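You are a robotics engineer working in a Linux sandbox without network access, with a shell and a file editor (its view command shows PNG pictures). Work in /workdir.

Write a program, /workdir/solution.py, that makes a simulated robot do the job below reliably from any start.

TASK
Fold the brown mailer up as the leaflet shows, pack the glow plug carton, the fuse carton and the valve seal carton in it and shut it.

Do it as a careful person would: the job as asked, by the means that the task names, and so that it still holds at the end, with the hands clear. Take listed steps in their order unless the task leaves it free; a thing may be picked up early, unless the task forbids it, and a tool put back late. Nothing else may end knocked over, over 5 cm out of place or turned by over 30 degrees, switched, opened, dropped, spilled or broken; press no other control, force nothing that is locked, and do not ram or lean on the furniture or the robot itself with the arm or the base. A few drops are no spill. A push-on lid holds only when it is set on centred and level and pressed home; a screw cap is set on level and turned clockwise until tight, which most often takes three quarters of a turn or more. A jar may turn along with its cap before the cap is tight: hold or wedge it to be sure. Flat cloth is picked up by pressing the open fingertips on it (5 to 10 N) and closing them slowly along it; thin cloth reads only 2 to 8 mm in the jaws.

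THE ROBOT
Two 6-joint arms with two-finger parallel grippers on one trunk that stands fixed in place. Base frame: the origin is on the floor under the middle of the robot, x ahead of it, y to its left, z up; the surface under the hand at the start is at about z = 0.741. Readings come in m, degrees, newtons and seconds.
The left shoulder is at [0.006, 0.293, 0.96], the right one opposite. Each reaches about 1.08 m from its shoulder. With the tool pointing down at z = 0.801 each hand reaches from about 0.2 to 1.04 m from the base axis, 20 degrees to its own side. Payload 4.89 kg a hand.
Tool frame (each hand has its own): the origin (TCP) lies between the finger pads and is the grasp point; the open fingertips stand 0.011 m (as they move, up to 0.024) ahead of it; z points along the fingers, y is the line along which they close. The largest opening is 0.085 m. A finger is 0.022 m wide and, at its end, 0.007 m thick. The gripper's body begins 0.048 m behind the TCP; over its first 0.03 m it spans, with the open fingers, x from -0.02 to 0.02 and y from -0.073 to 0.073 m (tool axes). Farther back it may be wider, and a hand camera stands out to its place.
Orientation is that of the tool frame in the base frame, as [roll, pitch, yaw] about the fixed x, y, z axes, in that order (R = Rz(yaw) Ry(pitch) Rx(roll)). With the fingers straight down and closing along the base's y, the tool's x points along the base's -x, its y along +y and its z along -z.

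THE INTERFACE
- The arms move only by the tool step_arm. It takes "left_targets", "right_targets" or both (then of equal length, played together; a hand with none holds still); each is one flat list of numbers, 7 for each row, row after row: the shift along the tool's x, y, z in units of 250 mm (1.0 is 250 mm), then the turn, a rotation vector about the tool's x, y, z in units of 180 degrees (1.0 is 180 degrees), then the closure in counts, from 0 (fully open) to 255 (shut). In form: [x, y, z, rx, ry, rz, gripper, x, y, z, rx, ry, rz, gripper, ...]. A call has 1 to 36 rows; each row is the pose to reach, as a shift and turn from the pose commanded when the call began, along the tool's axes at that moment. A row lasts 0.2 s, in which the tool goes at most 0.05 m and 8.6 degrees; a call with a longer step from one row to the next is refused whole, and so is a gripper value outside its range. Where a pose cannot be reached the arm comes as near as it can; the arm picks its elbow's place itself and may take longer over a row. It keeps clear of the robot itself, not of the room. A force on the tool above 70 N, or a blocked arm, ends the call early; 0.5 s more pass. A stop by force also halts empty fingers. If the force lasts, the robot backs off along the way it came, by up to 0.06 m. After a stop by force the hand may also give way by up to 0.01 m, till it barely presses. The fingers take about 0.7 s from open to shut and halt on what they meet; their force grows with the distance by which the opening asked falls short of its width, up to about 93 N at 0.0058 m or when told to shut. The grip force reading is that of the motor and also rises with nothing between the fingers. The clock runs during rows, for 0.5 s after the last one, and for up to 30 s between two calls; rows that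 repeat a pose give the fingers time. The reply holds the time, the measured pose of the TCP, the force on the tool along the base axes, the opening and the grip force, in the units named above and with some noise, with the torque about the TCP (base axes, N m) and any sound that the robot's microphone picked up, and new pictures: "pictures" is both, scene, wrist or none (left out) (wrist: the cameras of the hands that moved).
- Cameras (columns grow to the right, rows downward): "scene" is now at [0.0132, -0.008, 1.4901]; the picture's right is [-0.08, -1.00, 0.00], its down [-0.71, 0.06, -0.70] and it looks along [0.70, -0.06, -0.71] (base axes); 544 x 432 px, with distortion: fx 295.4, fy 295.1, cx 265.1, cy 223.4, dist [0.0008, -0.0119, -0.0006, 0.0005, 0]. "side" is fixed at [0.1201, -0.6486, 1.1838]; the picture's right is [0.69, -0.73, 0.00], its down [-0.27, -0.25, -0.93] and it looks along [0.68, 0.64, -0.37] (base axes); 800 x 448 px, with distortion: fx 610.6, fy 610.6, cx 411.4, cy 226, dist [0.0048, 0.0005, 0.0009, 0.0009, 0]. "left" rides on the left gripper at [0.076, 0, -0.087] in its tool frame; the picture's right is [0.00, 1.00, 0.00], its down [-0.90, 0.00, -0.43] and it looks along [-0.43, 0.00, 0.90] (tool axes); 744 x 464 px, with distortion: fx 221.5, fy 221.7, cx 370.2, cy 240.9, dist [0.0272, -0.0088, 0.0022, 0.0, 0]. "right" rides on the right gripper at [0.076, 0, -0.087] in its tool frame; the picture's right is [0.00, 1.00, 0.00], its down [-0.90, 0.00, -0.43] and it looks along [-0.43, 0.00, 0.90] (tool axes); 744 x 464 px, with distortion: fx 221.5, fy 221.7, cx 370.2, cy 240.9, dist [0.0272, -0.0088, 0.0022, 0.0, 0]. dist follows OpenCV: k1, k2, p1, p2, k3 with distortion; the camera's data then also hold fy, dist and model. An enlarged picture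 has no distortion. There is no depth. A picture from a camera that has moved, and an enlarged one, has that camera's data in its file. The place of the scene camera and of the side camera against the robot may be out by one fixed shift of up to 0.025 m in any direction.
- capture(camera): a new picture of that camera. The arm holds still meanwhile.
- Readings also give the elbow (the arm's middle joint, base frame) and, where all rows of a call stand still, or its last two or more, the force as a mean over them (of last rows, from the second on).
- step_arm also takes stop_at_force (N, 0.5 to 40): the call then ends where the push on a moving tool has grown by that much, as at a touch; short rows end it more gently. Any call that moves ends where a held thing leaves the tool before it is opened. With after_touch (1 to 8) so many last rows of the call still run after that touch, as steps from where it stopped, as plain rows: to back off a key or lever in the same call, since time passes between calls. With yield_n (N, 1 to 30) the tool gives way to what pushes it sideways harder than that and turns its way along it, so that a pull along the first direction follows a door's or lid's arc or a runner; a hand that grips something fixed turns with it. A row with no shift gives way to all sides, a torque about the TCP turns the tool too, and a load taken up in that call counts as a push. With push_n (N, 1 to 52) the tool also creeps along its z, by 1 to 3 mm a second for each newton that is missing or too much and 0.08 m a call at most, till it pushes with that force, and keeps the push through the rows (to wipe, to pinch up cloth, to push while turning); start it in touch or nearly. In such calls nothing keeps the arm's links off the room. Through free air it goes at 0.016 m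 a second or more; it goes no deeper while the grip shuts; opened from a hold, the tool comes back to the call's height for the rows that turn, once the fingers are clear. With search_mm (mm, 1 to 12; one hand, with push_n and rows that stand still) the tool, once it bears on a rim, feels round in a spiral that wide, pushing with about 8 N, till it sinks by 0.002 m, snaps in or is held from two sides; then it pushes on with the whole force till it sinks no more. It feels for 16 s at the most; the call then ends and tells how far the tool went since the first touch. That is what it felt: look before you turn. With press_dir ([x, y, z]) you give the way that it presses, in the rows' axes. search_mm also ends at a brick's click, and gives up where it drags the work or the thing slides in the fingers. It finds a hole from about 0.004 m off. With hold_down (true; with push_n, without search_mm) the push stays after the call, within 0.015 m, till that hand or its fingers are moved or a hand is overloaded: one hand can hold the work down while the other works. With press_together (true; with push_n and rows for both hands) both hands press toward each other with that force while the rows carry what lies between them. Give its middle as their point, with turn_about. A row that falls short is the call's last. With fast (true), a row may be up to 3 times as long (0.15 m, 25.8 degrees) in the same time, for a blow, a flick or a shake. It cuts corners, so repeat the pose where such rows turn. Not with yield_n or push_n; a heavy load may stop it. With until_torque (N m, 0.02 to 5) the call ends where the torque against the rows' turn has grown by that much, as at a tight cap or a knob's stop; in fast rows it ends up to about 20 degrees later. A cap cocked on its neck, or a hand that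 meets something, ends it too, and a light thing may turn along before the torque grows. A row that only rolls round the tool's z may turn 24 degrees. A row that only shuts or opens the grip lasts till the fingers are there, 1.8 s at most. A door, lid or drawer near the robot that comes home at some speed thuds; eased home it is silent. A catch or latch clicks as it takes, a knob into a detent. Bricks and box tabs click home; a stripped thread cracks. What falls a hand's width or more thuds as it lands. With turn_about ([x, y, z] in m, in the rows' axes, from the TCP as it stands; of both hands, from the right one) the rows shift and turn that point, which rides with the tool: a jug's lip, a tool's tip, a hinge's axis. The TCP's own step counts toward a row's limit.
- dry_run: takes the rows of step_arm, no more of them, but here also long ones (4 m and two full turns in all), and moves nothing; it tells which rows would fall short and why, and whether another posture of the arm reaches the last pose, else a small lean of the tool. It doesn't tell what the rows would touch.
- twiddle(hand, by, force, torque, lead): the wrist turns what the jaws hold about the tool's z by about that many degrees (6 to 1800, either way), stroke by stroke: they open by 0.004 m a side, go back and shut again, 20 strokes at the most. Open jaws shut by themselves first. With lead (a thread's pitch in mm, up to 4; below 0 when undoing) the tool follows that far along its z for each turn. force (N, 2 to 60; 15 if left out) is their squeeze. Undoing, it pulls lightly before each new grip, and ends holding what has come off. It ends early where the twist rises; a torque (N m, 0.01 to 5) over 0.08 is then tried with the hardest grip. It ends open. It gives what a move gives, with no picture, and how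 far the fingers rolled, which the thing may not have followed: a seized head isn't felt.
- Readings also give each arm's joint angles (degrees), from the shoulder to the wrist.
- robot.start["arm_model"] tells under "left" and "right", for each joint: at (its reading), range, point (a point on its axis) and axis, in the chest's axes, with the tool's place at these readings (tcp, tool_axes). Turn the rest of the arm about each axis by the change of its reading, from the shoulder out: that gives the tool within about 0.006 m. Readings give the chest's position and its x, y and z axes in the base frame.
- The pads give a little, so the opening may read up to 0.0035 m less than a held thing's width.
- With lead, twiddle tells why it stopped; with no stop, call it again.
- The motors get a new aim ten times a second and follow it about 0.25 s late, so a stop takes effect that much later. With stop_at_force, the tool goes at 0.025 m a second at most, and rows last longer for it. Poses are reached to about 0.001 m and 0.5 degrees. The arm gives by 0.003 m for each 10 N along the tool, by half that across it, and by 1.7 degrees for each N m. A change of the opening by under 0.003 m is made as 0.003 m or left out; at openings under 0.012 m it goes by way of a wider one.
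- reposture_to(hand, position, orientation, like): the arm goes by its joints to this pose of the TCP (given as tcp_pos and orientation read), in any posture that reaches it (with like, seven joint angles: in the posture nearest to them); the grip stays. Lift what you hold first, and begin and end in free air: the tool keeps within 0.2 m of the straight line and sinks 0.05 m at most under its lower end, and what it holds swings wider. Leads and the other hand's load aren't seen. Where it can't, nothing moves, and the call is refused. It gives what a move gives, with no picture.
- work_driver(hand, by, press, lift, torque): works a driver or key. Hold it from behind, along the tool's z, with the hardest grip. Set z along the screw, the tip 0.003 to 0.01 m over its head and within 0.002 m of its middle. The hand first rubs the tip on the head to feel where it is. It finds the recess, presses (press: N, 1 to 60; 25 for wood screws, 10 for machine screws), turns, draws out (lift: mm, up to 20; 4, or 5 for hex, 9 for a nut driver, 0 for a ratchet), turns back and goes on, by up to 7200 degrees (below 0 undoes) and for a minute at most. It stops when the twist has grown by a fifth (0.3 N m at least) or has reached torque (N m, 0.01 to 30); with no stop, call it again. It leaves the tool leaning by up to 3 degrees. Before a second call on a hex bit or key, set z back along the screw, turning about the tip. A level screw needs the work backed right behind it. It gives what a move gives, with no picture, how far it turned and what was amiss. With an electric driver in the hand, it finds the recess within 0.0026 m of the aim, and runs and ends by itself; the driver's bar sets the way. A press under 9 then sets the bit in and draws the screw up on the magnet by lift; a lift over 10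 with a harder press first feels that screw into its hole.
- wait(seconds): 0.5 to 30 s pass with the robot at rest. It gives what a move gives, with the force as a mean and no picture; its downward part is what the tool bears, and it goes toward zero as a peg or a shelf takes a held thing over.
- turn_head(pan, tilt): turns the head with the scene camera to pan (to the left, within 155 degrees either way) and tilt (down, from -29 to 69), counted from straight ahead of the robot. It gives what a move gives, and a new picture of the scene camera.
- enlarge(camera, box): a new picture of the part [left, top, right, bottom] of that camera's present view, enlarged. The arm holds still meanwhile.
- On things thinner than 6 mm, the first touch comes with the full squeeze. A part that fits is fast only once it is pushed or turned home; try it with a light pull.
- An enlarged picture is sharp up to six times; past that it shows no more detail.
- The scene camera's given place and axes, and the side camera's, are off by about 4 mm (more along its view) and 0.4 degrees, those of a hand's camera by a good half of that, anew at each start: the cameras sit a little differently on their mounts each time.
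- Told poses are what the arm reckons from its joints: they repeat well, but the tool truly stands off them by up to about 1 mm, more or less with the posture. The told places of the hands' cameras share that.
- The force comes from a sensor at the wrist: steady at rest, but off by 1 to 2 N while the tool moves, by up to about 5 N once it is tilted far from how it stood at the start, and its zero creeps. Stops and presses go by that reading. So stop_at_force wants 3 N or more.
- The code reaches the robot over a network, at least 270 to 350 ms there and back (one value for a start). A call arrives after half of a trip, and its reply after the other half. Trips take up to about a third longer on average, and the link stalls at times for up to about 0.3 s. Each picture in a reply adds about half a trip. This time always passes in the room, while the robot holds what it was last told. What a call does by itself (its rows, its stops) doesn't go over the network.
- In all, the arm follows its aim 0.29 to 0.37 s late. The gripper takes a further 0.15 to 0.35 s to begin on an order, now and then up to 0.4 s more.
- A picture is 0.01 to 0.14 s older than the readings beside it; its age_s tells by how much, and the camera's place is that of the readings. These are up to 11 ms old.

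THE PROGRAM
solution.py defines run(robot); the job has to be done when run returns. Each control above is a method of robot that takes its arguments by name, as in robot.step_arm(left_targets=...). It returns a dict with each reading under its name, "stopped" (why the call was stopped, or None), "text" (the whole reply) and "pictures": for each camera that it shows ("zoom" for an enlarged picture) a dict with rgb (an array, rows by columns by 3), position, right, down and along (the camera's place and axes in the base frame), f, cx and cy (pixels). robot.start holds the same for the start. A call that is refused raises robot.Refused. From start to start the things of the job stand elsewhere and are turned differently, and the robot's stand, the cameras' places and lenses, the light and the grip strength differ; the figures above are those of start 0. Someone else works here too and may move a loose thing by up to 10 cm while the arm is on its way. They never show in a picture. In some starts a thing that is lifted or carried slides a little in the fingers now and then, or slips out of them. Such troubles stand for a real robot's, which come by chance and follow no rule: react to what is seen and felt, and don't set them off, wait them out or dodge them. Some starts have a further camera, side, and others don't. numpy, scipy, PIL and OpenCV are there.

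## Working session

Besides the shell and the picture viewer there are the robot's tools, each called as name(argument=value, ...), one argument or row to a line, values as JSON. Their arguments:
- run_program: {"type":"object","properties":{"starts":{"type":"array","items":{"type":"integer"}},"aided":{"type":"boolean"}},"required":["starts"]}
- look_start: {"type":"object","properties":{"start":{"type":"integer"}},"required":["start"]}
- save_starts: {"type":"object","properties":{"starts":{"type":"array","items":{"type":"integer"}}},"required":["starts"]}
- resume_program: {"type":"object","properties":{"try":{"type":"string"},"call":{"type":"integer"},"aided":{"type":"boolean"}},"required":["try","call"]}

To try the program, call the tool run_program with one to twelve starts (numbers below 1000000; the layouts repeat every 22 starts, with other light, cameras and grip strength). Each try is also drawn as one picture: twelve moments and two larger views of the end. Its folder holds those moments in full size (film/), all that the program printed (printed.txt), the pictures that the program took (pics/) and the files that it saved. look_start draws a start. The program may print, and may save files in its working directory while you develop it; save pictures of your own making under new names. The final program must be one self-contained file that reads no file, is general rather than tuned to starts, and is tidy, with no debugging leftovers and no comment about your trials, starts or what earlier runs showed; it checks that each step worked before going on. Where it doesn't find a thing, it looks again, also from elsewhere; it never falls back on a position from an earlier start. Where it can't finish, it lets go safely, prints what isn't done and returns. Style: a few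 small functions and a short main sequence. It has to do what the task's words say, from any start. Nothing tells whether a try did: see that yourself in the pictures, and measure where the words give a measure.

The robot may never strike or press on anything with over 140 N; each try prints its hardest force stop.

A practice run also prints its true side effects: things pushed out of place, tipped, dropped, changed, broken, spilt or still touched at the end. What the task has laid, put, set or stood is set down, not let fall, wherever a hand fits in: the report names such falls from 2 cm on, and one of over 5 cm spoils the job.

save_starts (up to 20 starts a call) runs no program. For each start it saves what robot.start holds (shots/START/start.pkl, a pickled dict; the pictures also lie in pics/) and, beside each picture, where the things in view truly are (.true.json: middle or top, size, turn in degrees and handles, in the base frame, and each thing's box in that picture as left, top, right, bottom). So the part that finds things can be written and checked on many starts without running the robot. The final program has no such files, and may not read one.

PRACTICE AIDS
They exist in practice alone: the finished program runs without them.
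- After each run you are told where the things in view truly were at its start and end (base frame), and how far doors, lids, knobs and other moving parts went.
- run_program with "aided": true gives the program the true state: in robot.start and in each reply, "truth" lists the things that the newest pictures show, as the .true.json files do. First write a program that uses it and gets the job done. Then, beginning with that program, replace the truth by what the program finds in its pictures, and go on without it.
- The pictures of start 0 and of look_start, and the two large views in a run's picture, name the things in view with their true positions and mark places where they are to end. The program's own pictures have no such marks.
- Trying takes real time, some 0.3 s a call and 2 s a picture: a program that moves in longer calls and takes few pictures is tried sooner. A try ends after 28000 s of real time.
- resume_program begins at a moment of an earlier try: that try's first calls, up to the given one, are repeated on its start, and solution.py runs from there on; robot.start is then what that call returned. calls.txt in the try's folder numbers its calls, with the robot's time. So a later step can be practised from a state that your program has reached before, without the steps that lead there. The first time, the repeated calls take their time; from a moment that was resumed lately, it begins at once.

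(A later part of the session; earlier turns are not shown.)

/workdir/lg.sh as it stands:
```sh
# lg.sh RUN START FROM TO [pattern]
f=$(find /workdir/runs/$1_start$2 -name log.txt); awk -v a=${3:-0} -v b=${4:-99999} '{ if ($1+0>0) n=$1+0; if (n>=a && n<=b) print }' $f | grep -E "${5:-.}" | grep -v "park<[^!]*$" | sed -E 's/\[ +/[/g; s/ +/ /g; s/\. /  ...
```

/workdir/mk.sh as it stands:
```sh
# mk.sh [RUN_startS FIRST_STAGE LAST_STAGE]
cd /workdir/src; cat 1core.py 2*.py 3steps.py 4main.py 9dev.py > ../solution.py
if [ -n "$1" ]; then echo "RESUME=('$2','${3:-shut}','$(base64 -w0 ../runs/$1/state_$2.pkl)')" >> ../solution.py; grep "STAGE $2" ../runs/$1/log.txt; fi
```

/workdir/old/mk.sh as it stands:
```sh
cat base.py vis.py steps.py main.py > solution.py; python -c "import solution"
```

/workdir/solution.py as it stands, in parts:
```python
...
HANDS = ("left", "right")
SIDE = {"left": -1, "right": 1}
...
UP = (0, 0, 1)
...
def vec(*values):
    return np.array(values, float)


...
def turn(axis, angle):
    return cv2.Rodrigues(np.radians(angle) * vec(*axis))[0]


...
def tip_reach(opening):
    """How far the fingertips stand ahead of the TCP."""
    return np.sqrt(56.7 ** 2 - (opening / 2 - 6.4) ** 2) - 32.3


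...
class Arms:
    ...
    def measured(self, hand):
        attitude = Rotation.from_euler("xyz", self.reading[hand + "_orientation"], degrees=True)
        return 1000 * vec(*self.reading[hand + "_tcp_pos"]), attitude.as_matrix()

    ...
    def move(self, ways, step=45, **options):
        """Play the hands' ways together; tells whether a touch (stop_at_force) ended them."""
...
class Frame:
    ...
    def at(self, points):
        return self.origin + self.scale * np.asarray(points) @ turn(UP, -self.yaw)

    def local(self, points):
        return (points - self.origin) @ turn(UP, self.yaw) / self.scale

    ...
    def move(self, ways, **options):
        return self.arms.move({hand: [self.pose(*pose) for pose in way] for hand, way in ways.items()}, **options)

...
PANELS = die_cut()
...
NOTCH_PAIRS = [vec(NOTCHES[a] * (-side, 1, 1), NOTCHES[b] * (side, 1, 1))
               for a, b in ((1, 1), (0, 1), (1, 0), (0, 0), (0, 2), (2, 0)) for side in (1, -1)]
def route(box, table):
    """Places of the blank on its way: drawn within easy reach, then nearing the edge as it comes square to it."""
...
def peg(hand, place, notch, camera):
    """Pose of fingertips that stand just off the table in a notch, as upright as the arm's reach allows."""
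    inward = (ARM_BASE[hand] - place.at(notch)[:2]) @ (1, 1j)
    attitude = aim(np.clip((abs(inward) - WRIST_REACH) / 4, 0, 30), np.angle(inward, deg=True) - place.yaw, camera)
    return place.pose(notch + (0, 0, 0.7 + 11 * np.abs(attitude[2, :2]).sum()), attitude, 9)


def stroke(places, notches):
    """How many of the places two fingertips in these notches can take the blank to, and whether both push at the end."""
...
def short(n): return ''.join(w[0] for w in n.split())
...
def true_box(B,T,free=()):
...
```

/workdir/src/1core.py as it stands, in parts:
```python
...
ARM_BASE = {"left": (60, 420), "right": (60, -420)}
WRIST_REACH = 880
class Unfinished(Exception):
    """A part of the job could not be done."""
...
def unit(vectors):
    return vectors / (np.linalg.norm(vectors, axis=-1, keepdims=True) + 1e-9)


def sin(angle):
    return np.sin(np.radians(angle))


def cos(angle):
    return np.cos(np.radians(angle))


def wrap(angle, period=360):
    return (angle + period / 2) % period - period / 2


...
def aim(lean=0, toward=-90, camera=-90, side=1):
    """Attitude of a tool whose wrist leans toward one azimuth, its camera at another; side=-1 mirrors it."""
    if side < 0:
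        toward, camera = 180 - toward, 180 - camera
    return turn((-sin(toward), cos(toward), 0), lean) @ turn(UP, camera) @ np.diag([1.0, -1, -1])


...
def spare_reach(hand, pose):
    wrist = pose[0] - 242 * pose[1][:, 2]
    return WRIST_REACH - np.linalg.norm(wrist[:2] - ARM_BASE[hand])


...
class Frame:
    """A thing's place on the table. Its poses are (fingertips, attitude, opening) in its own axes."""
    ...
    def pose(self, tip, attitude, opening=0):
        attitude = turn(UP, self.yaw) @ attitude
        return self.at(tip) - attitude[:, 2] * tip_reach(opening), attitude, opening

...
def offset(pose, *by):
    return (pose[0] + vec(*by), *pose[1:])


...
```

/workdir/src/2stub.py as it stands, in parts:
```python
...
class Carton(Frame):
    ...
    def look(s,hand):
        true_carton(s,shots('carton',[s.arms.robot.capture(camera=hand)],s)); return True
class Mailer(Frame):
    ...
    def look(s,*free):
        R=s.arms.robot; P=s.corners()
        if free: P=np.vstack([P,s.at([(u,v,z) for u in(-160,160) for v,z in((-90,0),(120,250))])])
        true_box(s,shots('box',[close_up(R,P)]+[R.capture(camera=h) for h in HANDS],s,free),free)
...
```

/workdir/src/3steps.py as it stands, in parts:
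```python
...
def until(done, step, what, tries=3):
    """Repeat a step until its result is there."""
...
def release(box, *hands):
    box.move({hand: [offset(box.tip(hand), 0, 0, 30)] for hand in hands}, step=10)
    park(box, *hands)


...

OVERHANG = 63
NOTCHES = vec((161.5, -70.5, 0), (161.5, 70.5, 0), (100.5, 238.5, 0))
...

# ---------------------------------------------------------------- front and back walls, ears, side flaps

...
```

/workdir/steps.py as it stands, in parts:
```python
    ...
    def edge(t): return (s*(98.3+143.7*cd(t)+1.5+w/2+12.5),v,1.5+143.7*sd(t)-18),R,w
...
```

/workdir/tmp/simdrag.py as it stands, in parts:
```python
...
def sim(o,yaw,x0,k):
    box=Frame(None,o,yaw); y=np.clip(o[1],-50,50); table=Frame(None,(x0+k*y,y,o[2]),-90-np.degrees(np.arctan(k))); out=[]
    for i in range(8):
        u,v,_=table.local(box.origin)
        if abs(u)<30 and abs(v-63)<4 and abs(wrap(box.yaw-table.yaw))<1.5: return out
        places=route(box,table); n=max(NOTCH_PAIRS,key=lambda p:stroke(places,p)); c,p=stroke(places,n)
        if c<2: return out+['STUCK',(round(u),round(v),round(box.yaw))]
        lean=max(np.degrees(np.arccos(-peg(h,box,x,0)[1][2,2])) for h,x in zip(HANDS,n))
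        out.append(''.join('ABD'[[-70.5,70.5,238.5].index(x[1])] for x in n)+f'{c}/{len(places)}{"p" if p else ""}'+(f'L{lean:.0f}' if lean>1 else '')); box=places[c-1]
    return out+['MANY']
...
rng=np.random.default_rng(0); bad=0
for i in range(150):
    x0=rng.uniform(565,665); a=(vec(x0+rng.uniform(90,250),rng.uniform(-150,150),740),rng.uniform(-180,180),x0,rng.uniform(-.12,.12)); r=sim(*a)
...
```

```bash
cd /workdir && sh lg.sh 042 17 0 215 "LOOK|!!|latch|roll" 170 | grep -v "held thing"
```

```text
156 LOOK true_box<close_sides moved [2.9 1.2 1.4] 0.3 bw=85 fw=82 low=35
157 354s roll_side<close_side | l [-98.6 -0.1 61.4] F[-2 0 7] w39.2 g0 | r [277.3 14.7 58.2] F[-1 0 0] w62.0 g0
158 358s roll_side<close_side | r [147.6 15.2 127.3] F[0 0 0] w61.6 g0
159 363s roll_side<close_side | r [81.6 15.1 77.8] F[1 1 2] w62.0 g0
160 367s roll_side<close_side | r [91.6 15.3 22.2] F[-3 0 0] w15.6 g1
161 370s latch_side<close_side | r [94.8 15.6 24.1] F[0 0 0] w9.2 g84
162 372s latch_side<close_side | r [95.2 15.4 24.6] F[0 0 -1] w9.7 g1
163 374s latch_side<close_side | r [95 15 15.1] F[0 0 7] w9.7 g1
164 376s latch_side<close_side | r [94.9 14.9 14.6] F[0 0 12] w9.7 g2
165 377s latch_side<close_side | r [94.7 14.9 14.2] F[0 0 16] w9.7 g2
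166 378s latch_side<close_side | r [94.7 14.7 13.7] F[1 -1 21] w9.7 g1 !! heard: click, click
167 381s latch_side<close_side | r [95.4 14.4 30.2] F[-1 0 0] w23.5 g0
168 383s latch_side<close_side | r [95.3 14.5 90.3] F[0 1 0] w23.5 g0
172 LOOK true_box<close_side moved [0.9 1 1.4] 0.0 bw=87 fw=86 lfe=77 low=28 rbe=90 rfe=90 riw=99 row=90 rwt=81
177 LOOK true_box<close_sides moved [-0.1 1 1.4] 0.0
183 LOOK true_box<close_sides moved [1 0.1 1.4] 0.0
184 406s roll_side<close_side | l [-290.9 14.5 34.3] F[0 0 0] w62.5 g0
185 409s roll_side<close_side | l [-148.8 15.2 127.1] F[-1 -1 0] w62.5 g0
186 414s roll_side<close_side | l [-82.3 14.5 77.5] F[0 -1 2] w62.5 g0
187 418s roll_side<close_side | l [-92.8 14.4 23.9] F[1 1 2] w14.1 g3
188 421s latch_side<close_side | l [-95.2 14.5 23.9] F[0 -1 -1] w9.2 g84
189 423s latch_side<close_side | l [-95.3 14.5 24.1] F[0 0 -1] w9.7 g4
190 426s latch_side<close_side | l [-95 15.2 16.3] F[0 1 8] w9.7 g6 !! heard: click, click
191 427s latch_side<close_side | l [-94.9 15 13.6] F[-1 0 10] w9.7 g5
192 428s latch_side<close_side | l [-94.8 14.9 13.2] F[-2 -3 14] w9.7 g4
193 430s latch_side<close_side | l [-95 14.6 12.4] F[-3 -4 19] w9.7 g5
194 431s latch_side<close_side | l [-94.9 14.5 12 ] F[-3 -4 24] w9.7 g5
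195 434s latch_side<close_side | l [-95 14.3 29.9] F[0 0 0] w24.0 g0
196 436s latch_side<close_side | l [-94.8 13.9 90 ] F[0 0 0] w24.0 g0
200 LOOK true_box<close_side moved [0 0 1.4] 0.0 bw=89 fw=89 lbe=90 lfe=90 liw=93 low=90 lwt=80
207 LOOK true_box<close_sides moved [0 0 1.4] -0.3 lwt=86 l=-3
211 LOOK true_box<look_for_cartons moved [0 0 1.4] -0.2 l=-1
```

```bash
cd /workdir && ls runs/041_start14/pics | head -8 | tr '\n' ' '; sh mk.sh 041_start14 raise_walls raise_walls && cat >> solution.py <<'E'
def raise_walls(box,table):
    R=box.arms.robot
    places = route(box, table)
    notches = max(NOTCH_PAIRS, key=lambda pair: stroke(places, pair))
    places = places[:stroke(places, notches)[0]]
    midway = places[len(places) // 2].yaw
    def visit(stops, step,**o):
        return box.arms.move({hand: [peg(hand, place, notch + np.sign(notch) * clear + (0, 0, height),
                                  90 * round((25 * SIDE[hand] - 180 - midway) / 90)) for place, clear, height in stops]
                       for hand, notch in zip(HANDS, notches)}, step=step,**o)
    visit([(box, 5, 140), (box, 5, 20)], 45)
    visit([(box, 5, 0), (box, 0, 0)], 5)
    for a,b in zip([0]+list(range(11,32,3)),range(11,34,3)):
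        hit=visit([(p,0,0) for p in places[a:b]],20,stop_at_force=12)
        r=R.capture(camera='scene'); true_box(box,{t['name']:t for t in r['truth']})
        print(b,hit,table.local(box.origin)[:2],round(box.yaw),round(places[b-1].yaw),*[ f"{box.local(box.arms.measured(h)[0]+box.arms.measured(h)[1][:,2]*tip_reach(9))} F{(vec(*box.arms.reading[h+'_ft_force'])@turn(UP,box.yaw)).round()}" for h in HANDS],
           [(short(n),round(d)) for n,p in PANELS.items() for d in [table.local(box.at(np.c_[p[3],np.zeros(len(p[3]))]))[:,1].max()] if d<15])
        if hit: break
E
```

```text
000_left.json 000_left.png 000_right.json 000_right.png 000_scene.json 000_scene.png 000_side.json 000_side.png 41 ==== STAGE raise_walls
```

resume_program(
  try="runs/041_start14",
  call=41,
  aided=true,
)

```text
start 14: the program ran to its end; ended at 104 s after 18 calls; force stops 0; side effects: post box right inner is still touched; picture: runs/043_start14/film.png
truly, at the start (base frame, m): brown mailer middle [0.868, 0.075, 0.741], turned 60.0 degrees; glow plug carton middle [0.846, 0.332, 0.748], turned -77.0 degrees; brown mailer inside top [0.864, 0.077, 0.742], turned 60.0 degrees; fuse carton middle [0.764, -0.259, 0.748], turned -75.0 degrees; valve seal carton middle [0.956, -0.307, 0.748], turned -37.0 degrees; brown mailer tuck flap middle [0.637, 0.208, 0.741], turned to -0.0 degrees (shut 90.0, open 0.0); brown mailer lid middle [0.711, 0.166, 0.741], turned to -0.0 degrees (shut 90.0, open 0.0); brown mailer right lid wing middle [0.768, 0.263, 0.741], turned to 0.0 degrees (shut 90.0, open 0.0); brown mailer left inner wall middle [0.764, -0.105, 0.741], turned to 0.0 degrees (shut 90.0, open 0.0); brown mailer left lid wing middle [0.655, 0.068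, 0.741], turned to 0.0 degrees (shut 90.0, open 0.0); brown mailer left wall top middle [0.782, -0.073, 0.741], turned to 0.0 degrees (shut 90.0, open 0.0); brown mailer back wall middle [0.789, 0.121, 0.741], turned to -0.0 degrees (shut 90.0, open 0.0); brown mailer left back ear middle [0.73, 0.016, 0.741], turned to 0.0 degrees (shut 90.0, open 0.0); brown mailer right back ear middle [0.85, 0.224, 0.741], turned to 0.0 degrees (shut 90.0, open 0.0); brown mailer left outer wall middle [0.801, -0.04, 0.741], turned to -0.0 degrees (shut 90.0, open 0.0); brown mailer left front ear middle [0.885, -0.073, 0.741], turned to -0.0 degrees (shut 90.0, open 0.0)
truly, at the end (base frame, m): brown mailer middle [0.783, 0.056, 0.741], turned 54.0 degrees; glow plug carton middle [0.811, 0.472, 0.748], turned 5.0 degrees; brown mailer inside top [0.78, 0.059, 0.743], turned 54.0 degrees; fuse carton middle [0.764, -0.259, 0.748], turned -75.0 degrees; valve seal carton middle [0.956, -0.307, 0.748], turned -37.0 degrees; brown mailer left lid wing middle [0.571, 0.07, 0.741], turned to 0.0 degrees (shut 90.0, open 0.0); brown mailer left back ear middle [0.64, 0.011, 0.741], turned to 0.0 degrees (shut 90.0, open 0.0); brown mailer right inner wall middle [0.905, 0.225, 0.741], turned to 0.0 degrees (shut 90.0, open 0.0); brown mailer right wall top middle [0.883, 0.195, 0.741], turned to -0.0 degrees (shut 90.0, open 0.0); brown mailer right outer wall middle [0.861, 0.164, 0.741], turned to -0.0 degrees (shut 90.0, open 0.0); brown mailer right back ear middle [0.781, 0.206, 0.741], turned to 0.0 degrees (shut 90.0, open 0.0); brown mailer left outer wall middle [0.706, -0.052, 0.741], turned to 0.0 degrees (shut 90.0, open 0.0); brown mailer left wall top middle [0.684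, -0.082, 0.741], turned to -0.1 degrees (shut 90.0, open 0.0); brown mailer lid middle [0.637, 0.162, 0.741], turned to 0.0 degrees (shut 90.0, open 0.0); brown mailer back wall middle [0.709, 0.11, 0.741], turned to 0.0 degrees (shut 90.0, open 0.0); brown mailer left inner wall middle [0.662, -0.113, 0.741], turned to 0.1 degrees (shut 90.0, open 0.0)
truly, parts that move: brown mailer tuck flap turns from 90 (shut) to 0 (open) degrees: -0 at the start, -0 to -0 on the way, -0 at the end; brown mailer lid turns from 90 (shut) to 0 (open) degrees: -0 at the start, -0 to -0 on the way, 0 at the end; brown mailer right lid wing turns from 90 (shut) to 0 (open) degrees: 0 at the start, 0 to 0 on the way, 0 at the end; brown mailer left inner wall turns from 90 (shut) to 0 (open) degrees: 0 at the start, 0 to 0.1 on the way, 0.1 at the end; brown mailer left lid wing turns from 90 (shut) to 0 (open) degrees: 0 at the start, 0 to 0 on the way, 0 at the end; brown mailer left wall top turns from 90 (shut) to 0 (open) degrees: 0 at the start, -0.1 to 0 on the way, -0.1 at the end; brown mailer back wall turns from 90 (shut) to 0 (open) degrees: -0 at the start, -0 to -0 on the way, 0 at the end; brown mailer left back ear turns from 90 (shut) to 0 (open) degrees: 0 at the start, 0 to 0 on the way, 0 at the end
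11 False [ -2.2 172.7] 60 60 [ 93.5 255.7   0.7] F[ 1. -0. -0.] [-169.3  -52.7    2.6] F[ 3. -3.  5.] []
14 False [ -2.4 158.7] 60 56 [104.7 252.7   1. ] F[-1.  0. -1.] [-176.2  -39.     3.2] F[ 2. -3.  6.] [('tf', 14), ('llw', 5)]
17 False [ -2.4 158.7] 60 44 [149.7 224.2   0.8] F[ 0.  0. -1.] [-185.1   -4.6    3.1] F[ 1. -4.  6.] [('tf', 14), ('llw', 5)]
20 False [ -2.4 158.7] 60 32 [187.8 186.9   1. ] F[-0.  0. -1.] [-187.    31.4    3.1] F[ 1. -4.  6.] [('tf', 14), ('llw', 5)]
23 False [ -2.4 157.7] 59 20 [216.8 143.5   0.6] F[-0.  0. -1.] [-181.    64.8    2.9] F[ 1. -4.  6.] [('tf', 14), ('llw', 4)]
26 False [ -2.4 157.7] 59 9 [237.2  94.4   0.7] F[ 0.  0. -1.] [-168.   100.4    0.1] F[-0.  0.  0.] [('tf', 14), ('llw', 4)]
29 False [  2.6 158.3] 57 -3 [248.3  56.8   0.7] F[-0.  1. -0.] [-150.1  128.1    0.7] F[-0.  1. -0.] [('llw', 5)]
32 True [  6.8 160. ] 54 -15 [250.4  46.2   3.4] F[-0. -3.  3.] [-143.2  138.2    1.1] F[0. 0. 0.] [('llw', 7)]
None 59 fw=0 bw=0 l=0 tf=-0 lfe=0 lbe=0 low=0 lwt=-0 liw=0 llw=0 rfe=0 rbe=0 row=-0 rwt=-0 riw=0 rlw=0
```

```bash
cd /workdir && python - <<'E'
s=open('src/3steps.py').read()
a=s.index('OVERHANG = 63'); b=s.index('# ---------------------------------------------------------------- front and back walls')
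s=s[:a]+'''OVERHANG = 62
NOTCHES = vec((149, -58.5, 0), (149, 58.5, 0), (88, 226, 0))
NOTCH_PAIRS = [vec(NOTCHES[a] * (-side, 1, 1), NOTCHES[b] * (side, 1, 1))
               for a, b in ((1, 1), (0, 1), (1, 0), (0, 0), (0, 2), (2, 0)) for side in (1, -1)]


def safe_depth(swing):
    """How far in a turned blank must lie: a panel that is wholly off the table catches on its edge."""
    depths = [-(vec(*outline) @ (-sin(swing), cos(swing))).max() for *_, outline in PANELS.values()]
    return max(OVERHANG + min(3 * abs(swing), 60), max(depths) + min(abs(swing), 12))


def route(box, table):
    """Places of the blank on its way: shifted to the work place, then turned square to the table's edge."""
    start, swing = table.local(box.origin), wrap(table.yaw - box.yaw)
    near = vec(np.clip(start[0], -20, 20), safe_depth(swing), 0)
    steps = int(np.linalg.norm(near - start) / 10) + 1
    way = [(spot, swing) for spot in np.linspace(start, near, steps, endpoint=False)]
    way += [((near[0], safe_depth(left), 0), left) for left in np.linspace(swing, 0, int(abs(swing) / 4) + 2)]
    if abs(swing) < 5:
        way = [(spot, swing * left) for spot, left in zip(np.linspace(start, way[-1][0], 20), np.linspace(1, 0, 20))]
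    return [Frame(box.arms, table.at(spot), table.yaw - left, box.scale) for spot, left in way]


def in_notch(hand, place, notch, camera, clear=1, height=0.7):
    """Pose with one finger just off the table in a notch, its pad and its side against the card's edges."""
    inward = place.local(vec(*ARM_BASE[hand], place.origin[2])) - notch
    along, outward = vec(cos(camera), sin(camera), 0), np.sign(notch)
    across = outward * (1 - np.abs(along))
    lean = np.clip((np.linalg.norm(inward - 21 * across) - WRIST_REACH - 10) / max(4 * unit(inward) @ along, 1), 0, 28)
    attitude = turn(np.cross(UP, across), 5) @ aim(lean, camera, camera)
    tip = notch + (11 + clear) * outward - 41 * across + (0, 0, height + 11 * sin(lean) + 3)
    return place.pose(tip, attitude, 60)


def stroke(places, notches):
    """How many of the places the fingers in these notches reach, whether both end pushing, and the hands' rolls."""
    best = 0, False, None
    for ahead in (0, 35):
        yaw = places[0].yaw + np.clip(places[-1].yaw - places[0].yaw, -ahead, ahead)
        cameras = [90 * round((22 * SIDE[hand] - 180 - yaw) / 90) for hand in HANDS]
        for count, (last, place) in enumerate(zip(places[:1] + places, places), 1):
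            left, right = map(in_notch, HANDS, (place, place), notches, cameras)
            pushing = ((place.local(last.at(notches)) - notches)[:, 1] * notches[:, 1] > -1).all()
            room = min(spare_reach("left", left) + 20, spare_reach("right", right) + 20, left[0][1] - right[0][1] - 170)
            if room < 0 or not (pushing or notches[:, 1].prod() < 0):
                break
            best = max(best, (count, pushing, cameras), key=lambda option: option[:2])
    return best


def drag_blank(box, table):
    """Take the blank along its route between two fingers set in notches of its outline."""
    places = route(box, table)
    count, _, cameras, notches = max(((*stroke(places, pair), pair) for pair in NOTCH_PAIRS), key=lambda x: x[:2])
    if count < 2:
        raise Unfinished("the blank lies where the hands cannot move it")

    def visit(*stops, **options):
        return box.arms.move({hand: [in_notch(hand, place, notch, camera, *gaps) for place, *gaps in stops]
                              for hand, notch, camera in zip(HANDS, notches, cameras)}, **options)

    visit((box, 6, 140), (box, 6, 20))
    visit((box, 6), (box, 1), step=5)
    visit(*[(place, 1) for place in places[:count]], step=20, stop_at_force=10)
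    box.origin, box.yaw = places[count - 1].origin, places[count - 1].yaw
    box.move({hand: [offset(box.tip(hand), *3 * np.sign(notch))] for hand, notch in zip(HANDS, notches)})
    release(box, *HANDS)
    box.look()


def lay_at_edge(box, table):
    """Lay the blank square to the table's edge with its front wall overhanging."""
    def done():
        u, v, _ = table.local(box.origin)
        return abs(u) < 35 and -6 < v - OVERHANG < 5 and abs(wrap(box.yaw - table.yaw)) < 1.8
    until(done, lambda: drag_blank(box, table), "the blank is not at the table's edge", tries=10)


'''+s[b:]
open('src/3steps.py','w').write(s)
s=open('tmp/simdrag.py').read()
s=s.replace("n=max(NOTCH_PAIRS,key=lambda p:stroke(places,p)); c,p=stroke(places,n)","n=max(NOTCH_PAIRS,key=lambda p:stroke(places,p)[:2]); c,p,cams=stroke(places,n)")
s=s.replace("lean=max(np.degrees(np.arccos(-peg(h,box,x,0)[1][2,2])) for h,x in zip(HANDS,n))","lean=max(np.degrees(np.arcsin(abs(in_notch(h,b,x,cm)[1][2,0]))) for h,x,cm in zip(HANDS,n,cams) for b in places[:c])").replace("[-70.5,70.5,238.5]","[-58.5,58.5,226]").replace("range(150)","range(50)")
s=s.replace("out=[]","out=[round(min(table.local(box.at(np.c_[p[3],np.zeros(len(p[3]))]))[:,1].max() for p in PANELS.values()))]")
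open('tmp/simdrag.py','w').write(s)
E
sh mk.sh; time python tmp/simdrag.py
```

```text
0 [ 791. -131.] -135.0 579 111 AB23/23L2
1 [742.  64.] -54.0 615 23 BA11/11
2 [785. -14.] -53.0 613 66 BA17/17
3 [756. -29.] -133.0 592 60 AB16/16
4 [765.  31.] -93.0 568 133 BB20/20p
5 [739. -81.] -77.0 600 59 BB9/9p
6 [735.  75.] -86.0 588 86 BB20/20p
7 [756.  78.] -116.0 603 58 AB13/13
8 [771.  41.] -57.0 645 25 AB11/11L8
9 [763.  30.] -69.0 596 83 BB12/12p
10 [727.  68.] -63.0 611 28 AB8/8
11 [723.  68.] -90.0 573 90 BB20/20p
12 [ 759. -114.] -104.0 569 122 AB15/15
13 [729.  82.] -78.0 604 50 BB8/8p
14 [868.  75.] 60.0 628 91 DA29/46pL16 BA19/19L17
15 [ 763. -167.] -86.0 608 93 BB15/15p
16 [ 810. -209.] 135.0 657 29 AD28/47pL16 AD5/21pL5 AB18/18L21
17 [ 740. -241.] -109.0 591 80 AB23/23
18 [732. -18.] -78.0 579 71 BB10/10p
19 [ 776. -209.] -97.0 636 99 AB20/20
20 [740. -30.] -93.0 662 16 BB20/20p
21 [759. -90.] -64.0 632 31 AB11/11
[843.3  68.8 740. ] 16 656 [36, 'DA9/33p', 'DA2/26p', 'DA2/26p', 'DA2/26p', 'DA2/26p', 'DA2/26p', 'DA2/26p', 'DA2/26p', 'MANY']
[774.5 141.8 740. ] 140 661 [-42, 'AD22/43pL28', 'STUCK', (-20, 177, -177)]
[ 876.3 -112.   740. ] 131 635 [74, 'AD25/48pL23', 'STUCK', (20, 186, -174)]
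[843.1 137.5 740. ] 153 646 [49, 'AD18/39pL28', 'STUCK', (-20, 177, -175)]
[713.2  81.8 740. ] 172 622 [-78, 'AD13/36p', 'AD2/25p', 'AD2/25p', 'AD2/25p', 'AD2/25p', 'AD2/25p', 'AD2/25p', 'AD2/25p', 'MANY']
[ 869.2 -128.3  740. ] 0 625 [80, 'DA3/34L23', 'STUCK', (54, 236, 0)]
[744.4  92.4 740. ] -4 623 [-61, 'DA11/34p', 'DA2/25p', 'DA2/25p', 'DA2/25p', 'DA2/25p', 'DA2/25p', 'DA2/25p', 'DA2/25p', 'MANY']
[827.4  90.3 740. ] -7 583 [65, 'STUCK', (-58, 237, -7)]
8
real	0m3.781s
user	0m3.852s
sys	0m0.056s
```

```bash
cd /workdir && ls && wc -l src/* && cat mk.sh && cat src/1core.py
```

```text
base.py
chk.py
geo.py
last.sh
lg.sh
main.py
mk.sh
model.py
old
old_base.py
pics
runs
shotlib.py
shots
solution.py
src
start0
steps.py
tmp
tools.py
vis.py
z.sh
  249 src/1core.py
   56 src/2stub.py
  579 src/3steps.py
   34 src/4main.py
  107 src/9dev.py
 1025 total
# mk.sh [RUN_startS FIRST_STAGE LAST_STAGE]
cd /workdir/src; cat 1core.py 2*.py 3steps.py 4main.py 9dev.py > ../solution.py
if [ -n "$1" ]; then echo "RESUME=('$2','${3:-shut}','$(base64 -w0 ../runs/$1/state_$2.pkl)')" >> ../solution.py; grep "STAGE $2" ../runs/$1/log.txt; fi
"""Fold the brown mailer, pack the three cartons in it and shut it.

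Lengths are in millimetres, angles in degrees and forces in newtons. A thing's own axes are
u (to the right), v (away from the robot, toward the mailer's lid) and z (up from the table).
"""
import re

import cv2
import numpy as np
from scipy.spatial.distance import cdist
from scipy.spatial.transform import Rotation

HANDS = ("left", "right")
SIDE = {"left": -1, "right": 1}
OTHER = {"left": "right", "right": "left"}
UP = (0, 0, 1)
ARM_BASE = {"left": (60, 420), "right": (60, -420)}
WRIST_REACH = 880


class Unfinished(Exception):
    """A part of the job could not be done."""


# ---------------------------------------------------------------- geometry

def vec(*values):
    return np.array(values, float)


def unit(vectors):
    return vectors / (np.linalg.norm(vectors, axis=-1, keepdims=True) + 1e-9)


def sin(angle):
    return np.sin(np.radians(angle))


def cos(angle):
    return np.cos(np.radians(angle))


def wrap(angle, period=360):
    return (angle + period / 2) % period - period / 2


def turn(axis, angle):
    return cv2.Rodrigues(np.radians(angle) * vec(*axis))[0]


def aim(lean=0, toward=-90, camera=-90, side=1):
    """Attitude of a tool whose wrist leans toward one azimuth, its camera at another; side=-1 mirrors it."""
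    if side < 0:
        toward, camera = 180 - toward, 180 - camera
    return turn((-sin(toward), cos(toward), 0), lean) @ turn(UP, camera) @ np.diag([1.0, -1, -1])


def tip_reach(opening):
    """How far the fingertips stand ahead of the TCP."""
    return np.sqrt(56.7 ** 2 - (opening / 2 - 6.4) ** 2) - 32.3


def tip_radius(attitude, direction=UP):
    """How far a fingertip's corner stands out from its middle in a direction."""
    return np.abs(vec(*direction) @ attitude) @ (11, 6.5, 0)


def spare_reach(hand, pose):
    wrist = pose[0] - 242 * pose[1][:, 2]
    return WRIST_REACH - np.linalg.norm(wrist[:2] - ARM_BASE[hand])


def subdivide(pose, way, step):
    """Poses along a way, each within one row of the one before."""
    path = []
    for goal in way:
        shift, spin = goal[0] - pose[0], Rotation.from_matrix(pose[1].T @ goal[1]).as_rotvec(degrees=True)
        count = int(np.ceil(max(1, np.linalg.norm(shift) / step, np.linalg.norm(spin) / 8.01)))
        for k in np.arange(1, count + 1) / count:
            path.append((pose[0] + k * shift, pose[1] @ turn(spin, k), pose[2] + k * (goal[2] - pose[2])))
        pose = goal
    return path


# ---------------------------------------------------------------- arms

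class Arms:
    """Moves the hands through poses (TCP, attitude, opening) given in the base frame."""

    def __init__(self, robot):
        self.robot, self.reading, self.clicks = robot, robot.start, 0
        self.goal = {hand: (*self.measured(hand), np.clip(self.opening(hand), 0, 85)) for hand in HANDS}
        self.unloaded = dict.fromkeys(HANDS, 0)

    def measured(self, hand):
        attitude = Rotation.from_euler("xyz", self.reading[hand + "_orientation"], degrees=True)
        return 1000 * vec(*self.reading[hand + "_tcp_pos"]), attitude.as_matrix()

    def opening(self, hand):
        return 1000 * self.reading[hand + "_gripper_width"]

    def squeeze(self, hand):
        return self.reading[hand + "_grasp_force"]

    def tare(self, hand):
        self.unloaded[hand] = self.reading[hand + "_ft_force"][2]

    def load(self, hand):
        return self.reading[hand + "_ft_force"][2] - self.unloaded[hand]

    def sync(self, hand):
        self.goal[hand] = (*self.measured(hand), self.goal[hand][2])

    def send(self, batch, **options):
        for hand, path in batch.items():
            origin, axes, _ = self.goal[hand]
            rows = [(*(place - origin) @ axes / 250, *Rotation.from_matrix(axes.T @ attitude).as_rotvec() / np.pi,
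                     round(255 - 3 * opening)) for place, attitude, opening in path]
            options[hand + "_targets"] = np.ravel(rows).tolist()
        self.reading = self.robot.step_arm(**options)
        self.clicks += self.reading["text"].count("click")
        row = re.search(r"row (\d+)", self.reading["stopped"] or "")
        done = int(row.group(1)) if row else len(path)
        self.goal.update({hand: path[done - 1] for hand, path in batch.items()})
        return done

    def move(self, ways, step=45, **options):
        """Play the hands' ways together; tells whether a touch (stop_at_force) ended them."""
        paths = {hand: subdivide(self.goal[hand], way, step) for hand, way in ways.items()}
        while any(paths.values()):
            paths = {hand: subdivide(self.goal[hand], path, 48) for hand, path in paths.items() if path}
            count = min(36, max(map(len, paths.values())))
            done = self.send({hand: (path + path[-1:] * count)[:count] for hand, path in paths.items()}, **options)
            paths = {hand: path[done:] for hand, path in paths.items()}
            stopped = self.reading["stopped"]
            for hand in HANDS:
                if stopped:
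                    paths[hand] = [self.goal[hand]] + paths.get(hand, [])
                if stopped or f"{hand} hand out of reach" in self.reading["text"]:
                    self.sync(hand)
            if stopped and "left the tool" not in stopped:
                if "stop_at_force" in options:
                    return True
                raise Unfinished("a hand met something in its way")
        return False

    def jaws(self, hand, opening):
        self.move({hand: [(*self.goal[hand][:2], opening)]})

    def bear(self, force, *hands):
        """Sink or rise until the hands press down with this force."""
        for _ in range(4):
            excess = {hand: self.load(hand) - force for hand in hands}
            ways = {hand: [(self.goal[hand][0] + (0, 0, np.clip(0.3 * extra, -4, 6)), *self.goal[hand][1:])]
                    for hand, extra in excess.items() if abs(extra) > 1 + 0.15 * force}
            self.move(ways, step=2)


class Frame:
    """A thing's place on the table. Its poses are (fingertips, attitude, opening) in its own axes."""

    def __init__(self, arms, origin, yaw, scale=1):
        self.arms, self.origin, self.yaw, self.scale = arms, vec(*origin), yaw, scale

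    def at(self, points):
        return self.origin + self.scale * np.asarray(points) @ turn(UP, -self.yaw)

    def local(self, points):
        return (points - self.origin) @ turn(UP, self.yaw) / self.scale

    def pose(self, tip, attitude, opening=0):
        attitude = turn(UP, self.yaw) @ attitude
        return self.at(tip) - attitude[:, 2] * tip_reach(opening), attitude, opening

    def tip(self, hand):
        place, attitude, opening = self.arms.goal[hand]
        return self.local(place + attitude[:, 2] * tip_reach(opening)), turn(UP, -self.yaw) @ attitude, opening

    def move(self, ways, **options):
        return self.arms.move({hand: [self.pose(*pose) for pose in way] for hand, way in ways.items()}, **options)

    def go(self, hand, *way, **options):
        return self.move({hand: way}, **options)

    def sweep(self, hand, path, start, end, rows, **options):
        """Follow the poses that a function gives from one value to another."""
        self.go(hand, *map(path, np.linspace(start, end, rows + 1)[1:]), **options)

    def shift(self, hand, by, **options):
        return self.go(hand, offset(self.tip(hand), *by), **options)


def offset(pose, *by):
    return (pose[0] + vec(*by), *pose[1:])


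# ---------------------------------------------------------------- the blank

def strip(u0, u1, v0, v1):
    return [(u0, v0), (u1, v0), (u1, v1), (u0, v1)]


def die_cut():
    """The panels as name: (parent, a point on the crease, the crease's axis, convex outline)."""
    panels = {
        "floor": (None, (0, 0), (0, 0), strip(-98.3, 98.3, -56.5, 56.5)),
        "front wall": ("floor", (0, -56.5), (-1, 0), strip(-95, 95, -125.2, -56.5)),
        "back wall": ("floor", (0, 56.5), (1, 0), strip(-95, 95, 56.5, 125.2)),
        "lid": ("back wall", (0, 125.2), (1, 0), strip(-88, 88, 125.2, 235.2)),
        "tuck flap": ("lid", (0, 235.2), (1, 0), [(-83, 235.2), (83, 235.2), (83, 280), (77, 291), (63, 297),
                                                  (-63, 297), (-77, 291), (-83, 280)]),
    }
    ear = vec((94.9, 60), (149, 60), (149, 108.5), (124, 123), (94.9, 124.5))
    wing = [(87.2, 127), (112, 136), (135, 152), (149, 172), (149, 206), (87.2, 226)]
    for hand, side in SIDE.items():
        for name, parent, outline in (("front ear", "front wall", ear * (1, -1)), ("back ear", "back wall", ear),
                                      ("outer wall", "floor", strip(98.3, 167.3, -58.5, 58.5)),
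                                      ("wall top", hand + " outer wall", strip(167.3, 174, -54, 54)),
                                      ("inner wall", hand + " wall top", strip(174, 242, -52, 52)),
                                      ("lid wing", "lid", wing)):
            panels[f"{hand} {name}"] = (parent, (side * outline[0][0], 0), (0, -side), vec(*outline) * (side, 1))
    return panels


PANELS = die_cut()
CARD = 3


def placed(name, folds):
    """Rotation and shift that take a panel from the flat blank to where these folds put it."""
    parent, point, axis, _ = PANELS[name]
    if parent is None:
        return np.eye(3), np.zeros(3)
    rotation, shift = placed(parent, folds)
    point, fold = vec(*point, CARD / 2), turn((*axis, 0), folds.get(name, 0))
    return rotation @ fold, shift + rotation @ (point - fold @ point)


def on_panel(name, points, folds):
    rotation, shift = placed(name, folds)
    return np.asarray(points) @ rotation.T + shift


def behind(name, spot, folds, attitude, gap=0):
    """Pose of shut fingertips against a spot on a panel's outer face."""
    normal = placed(name, folds)[0][:, 2]
    return on_panel(name, (*spot, -gap - tip_radius(attitude, normal)), folds), attitude
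```

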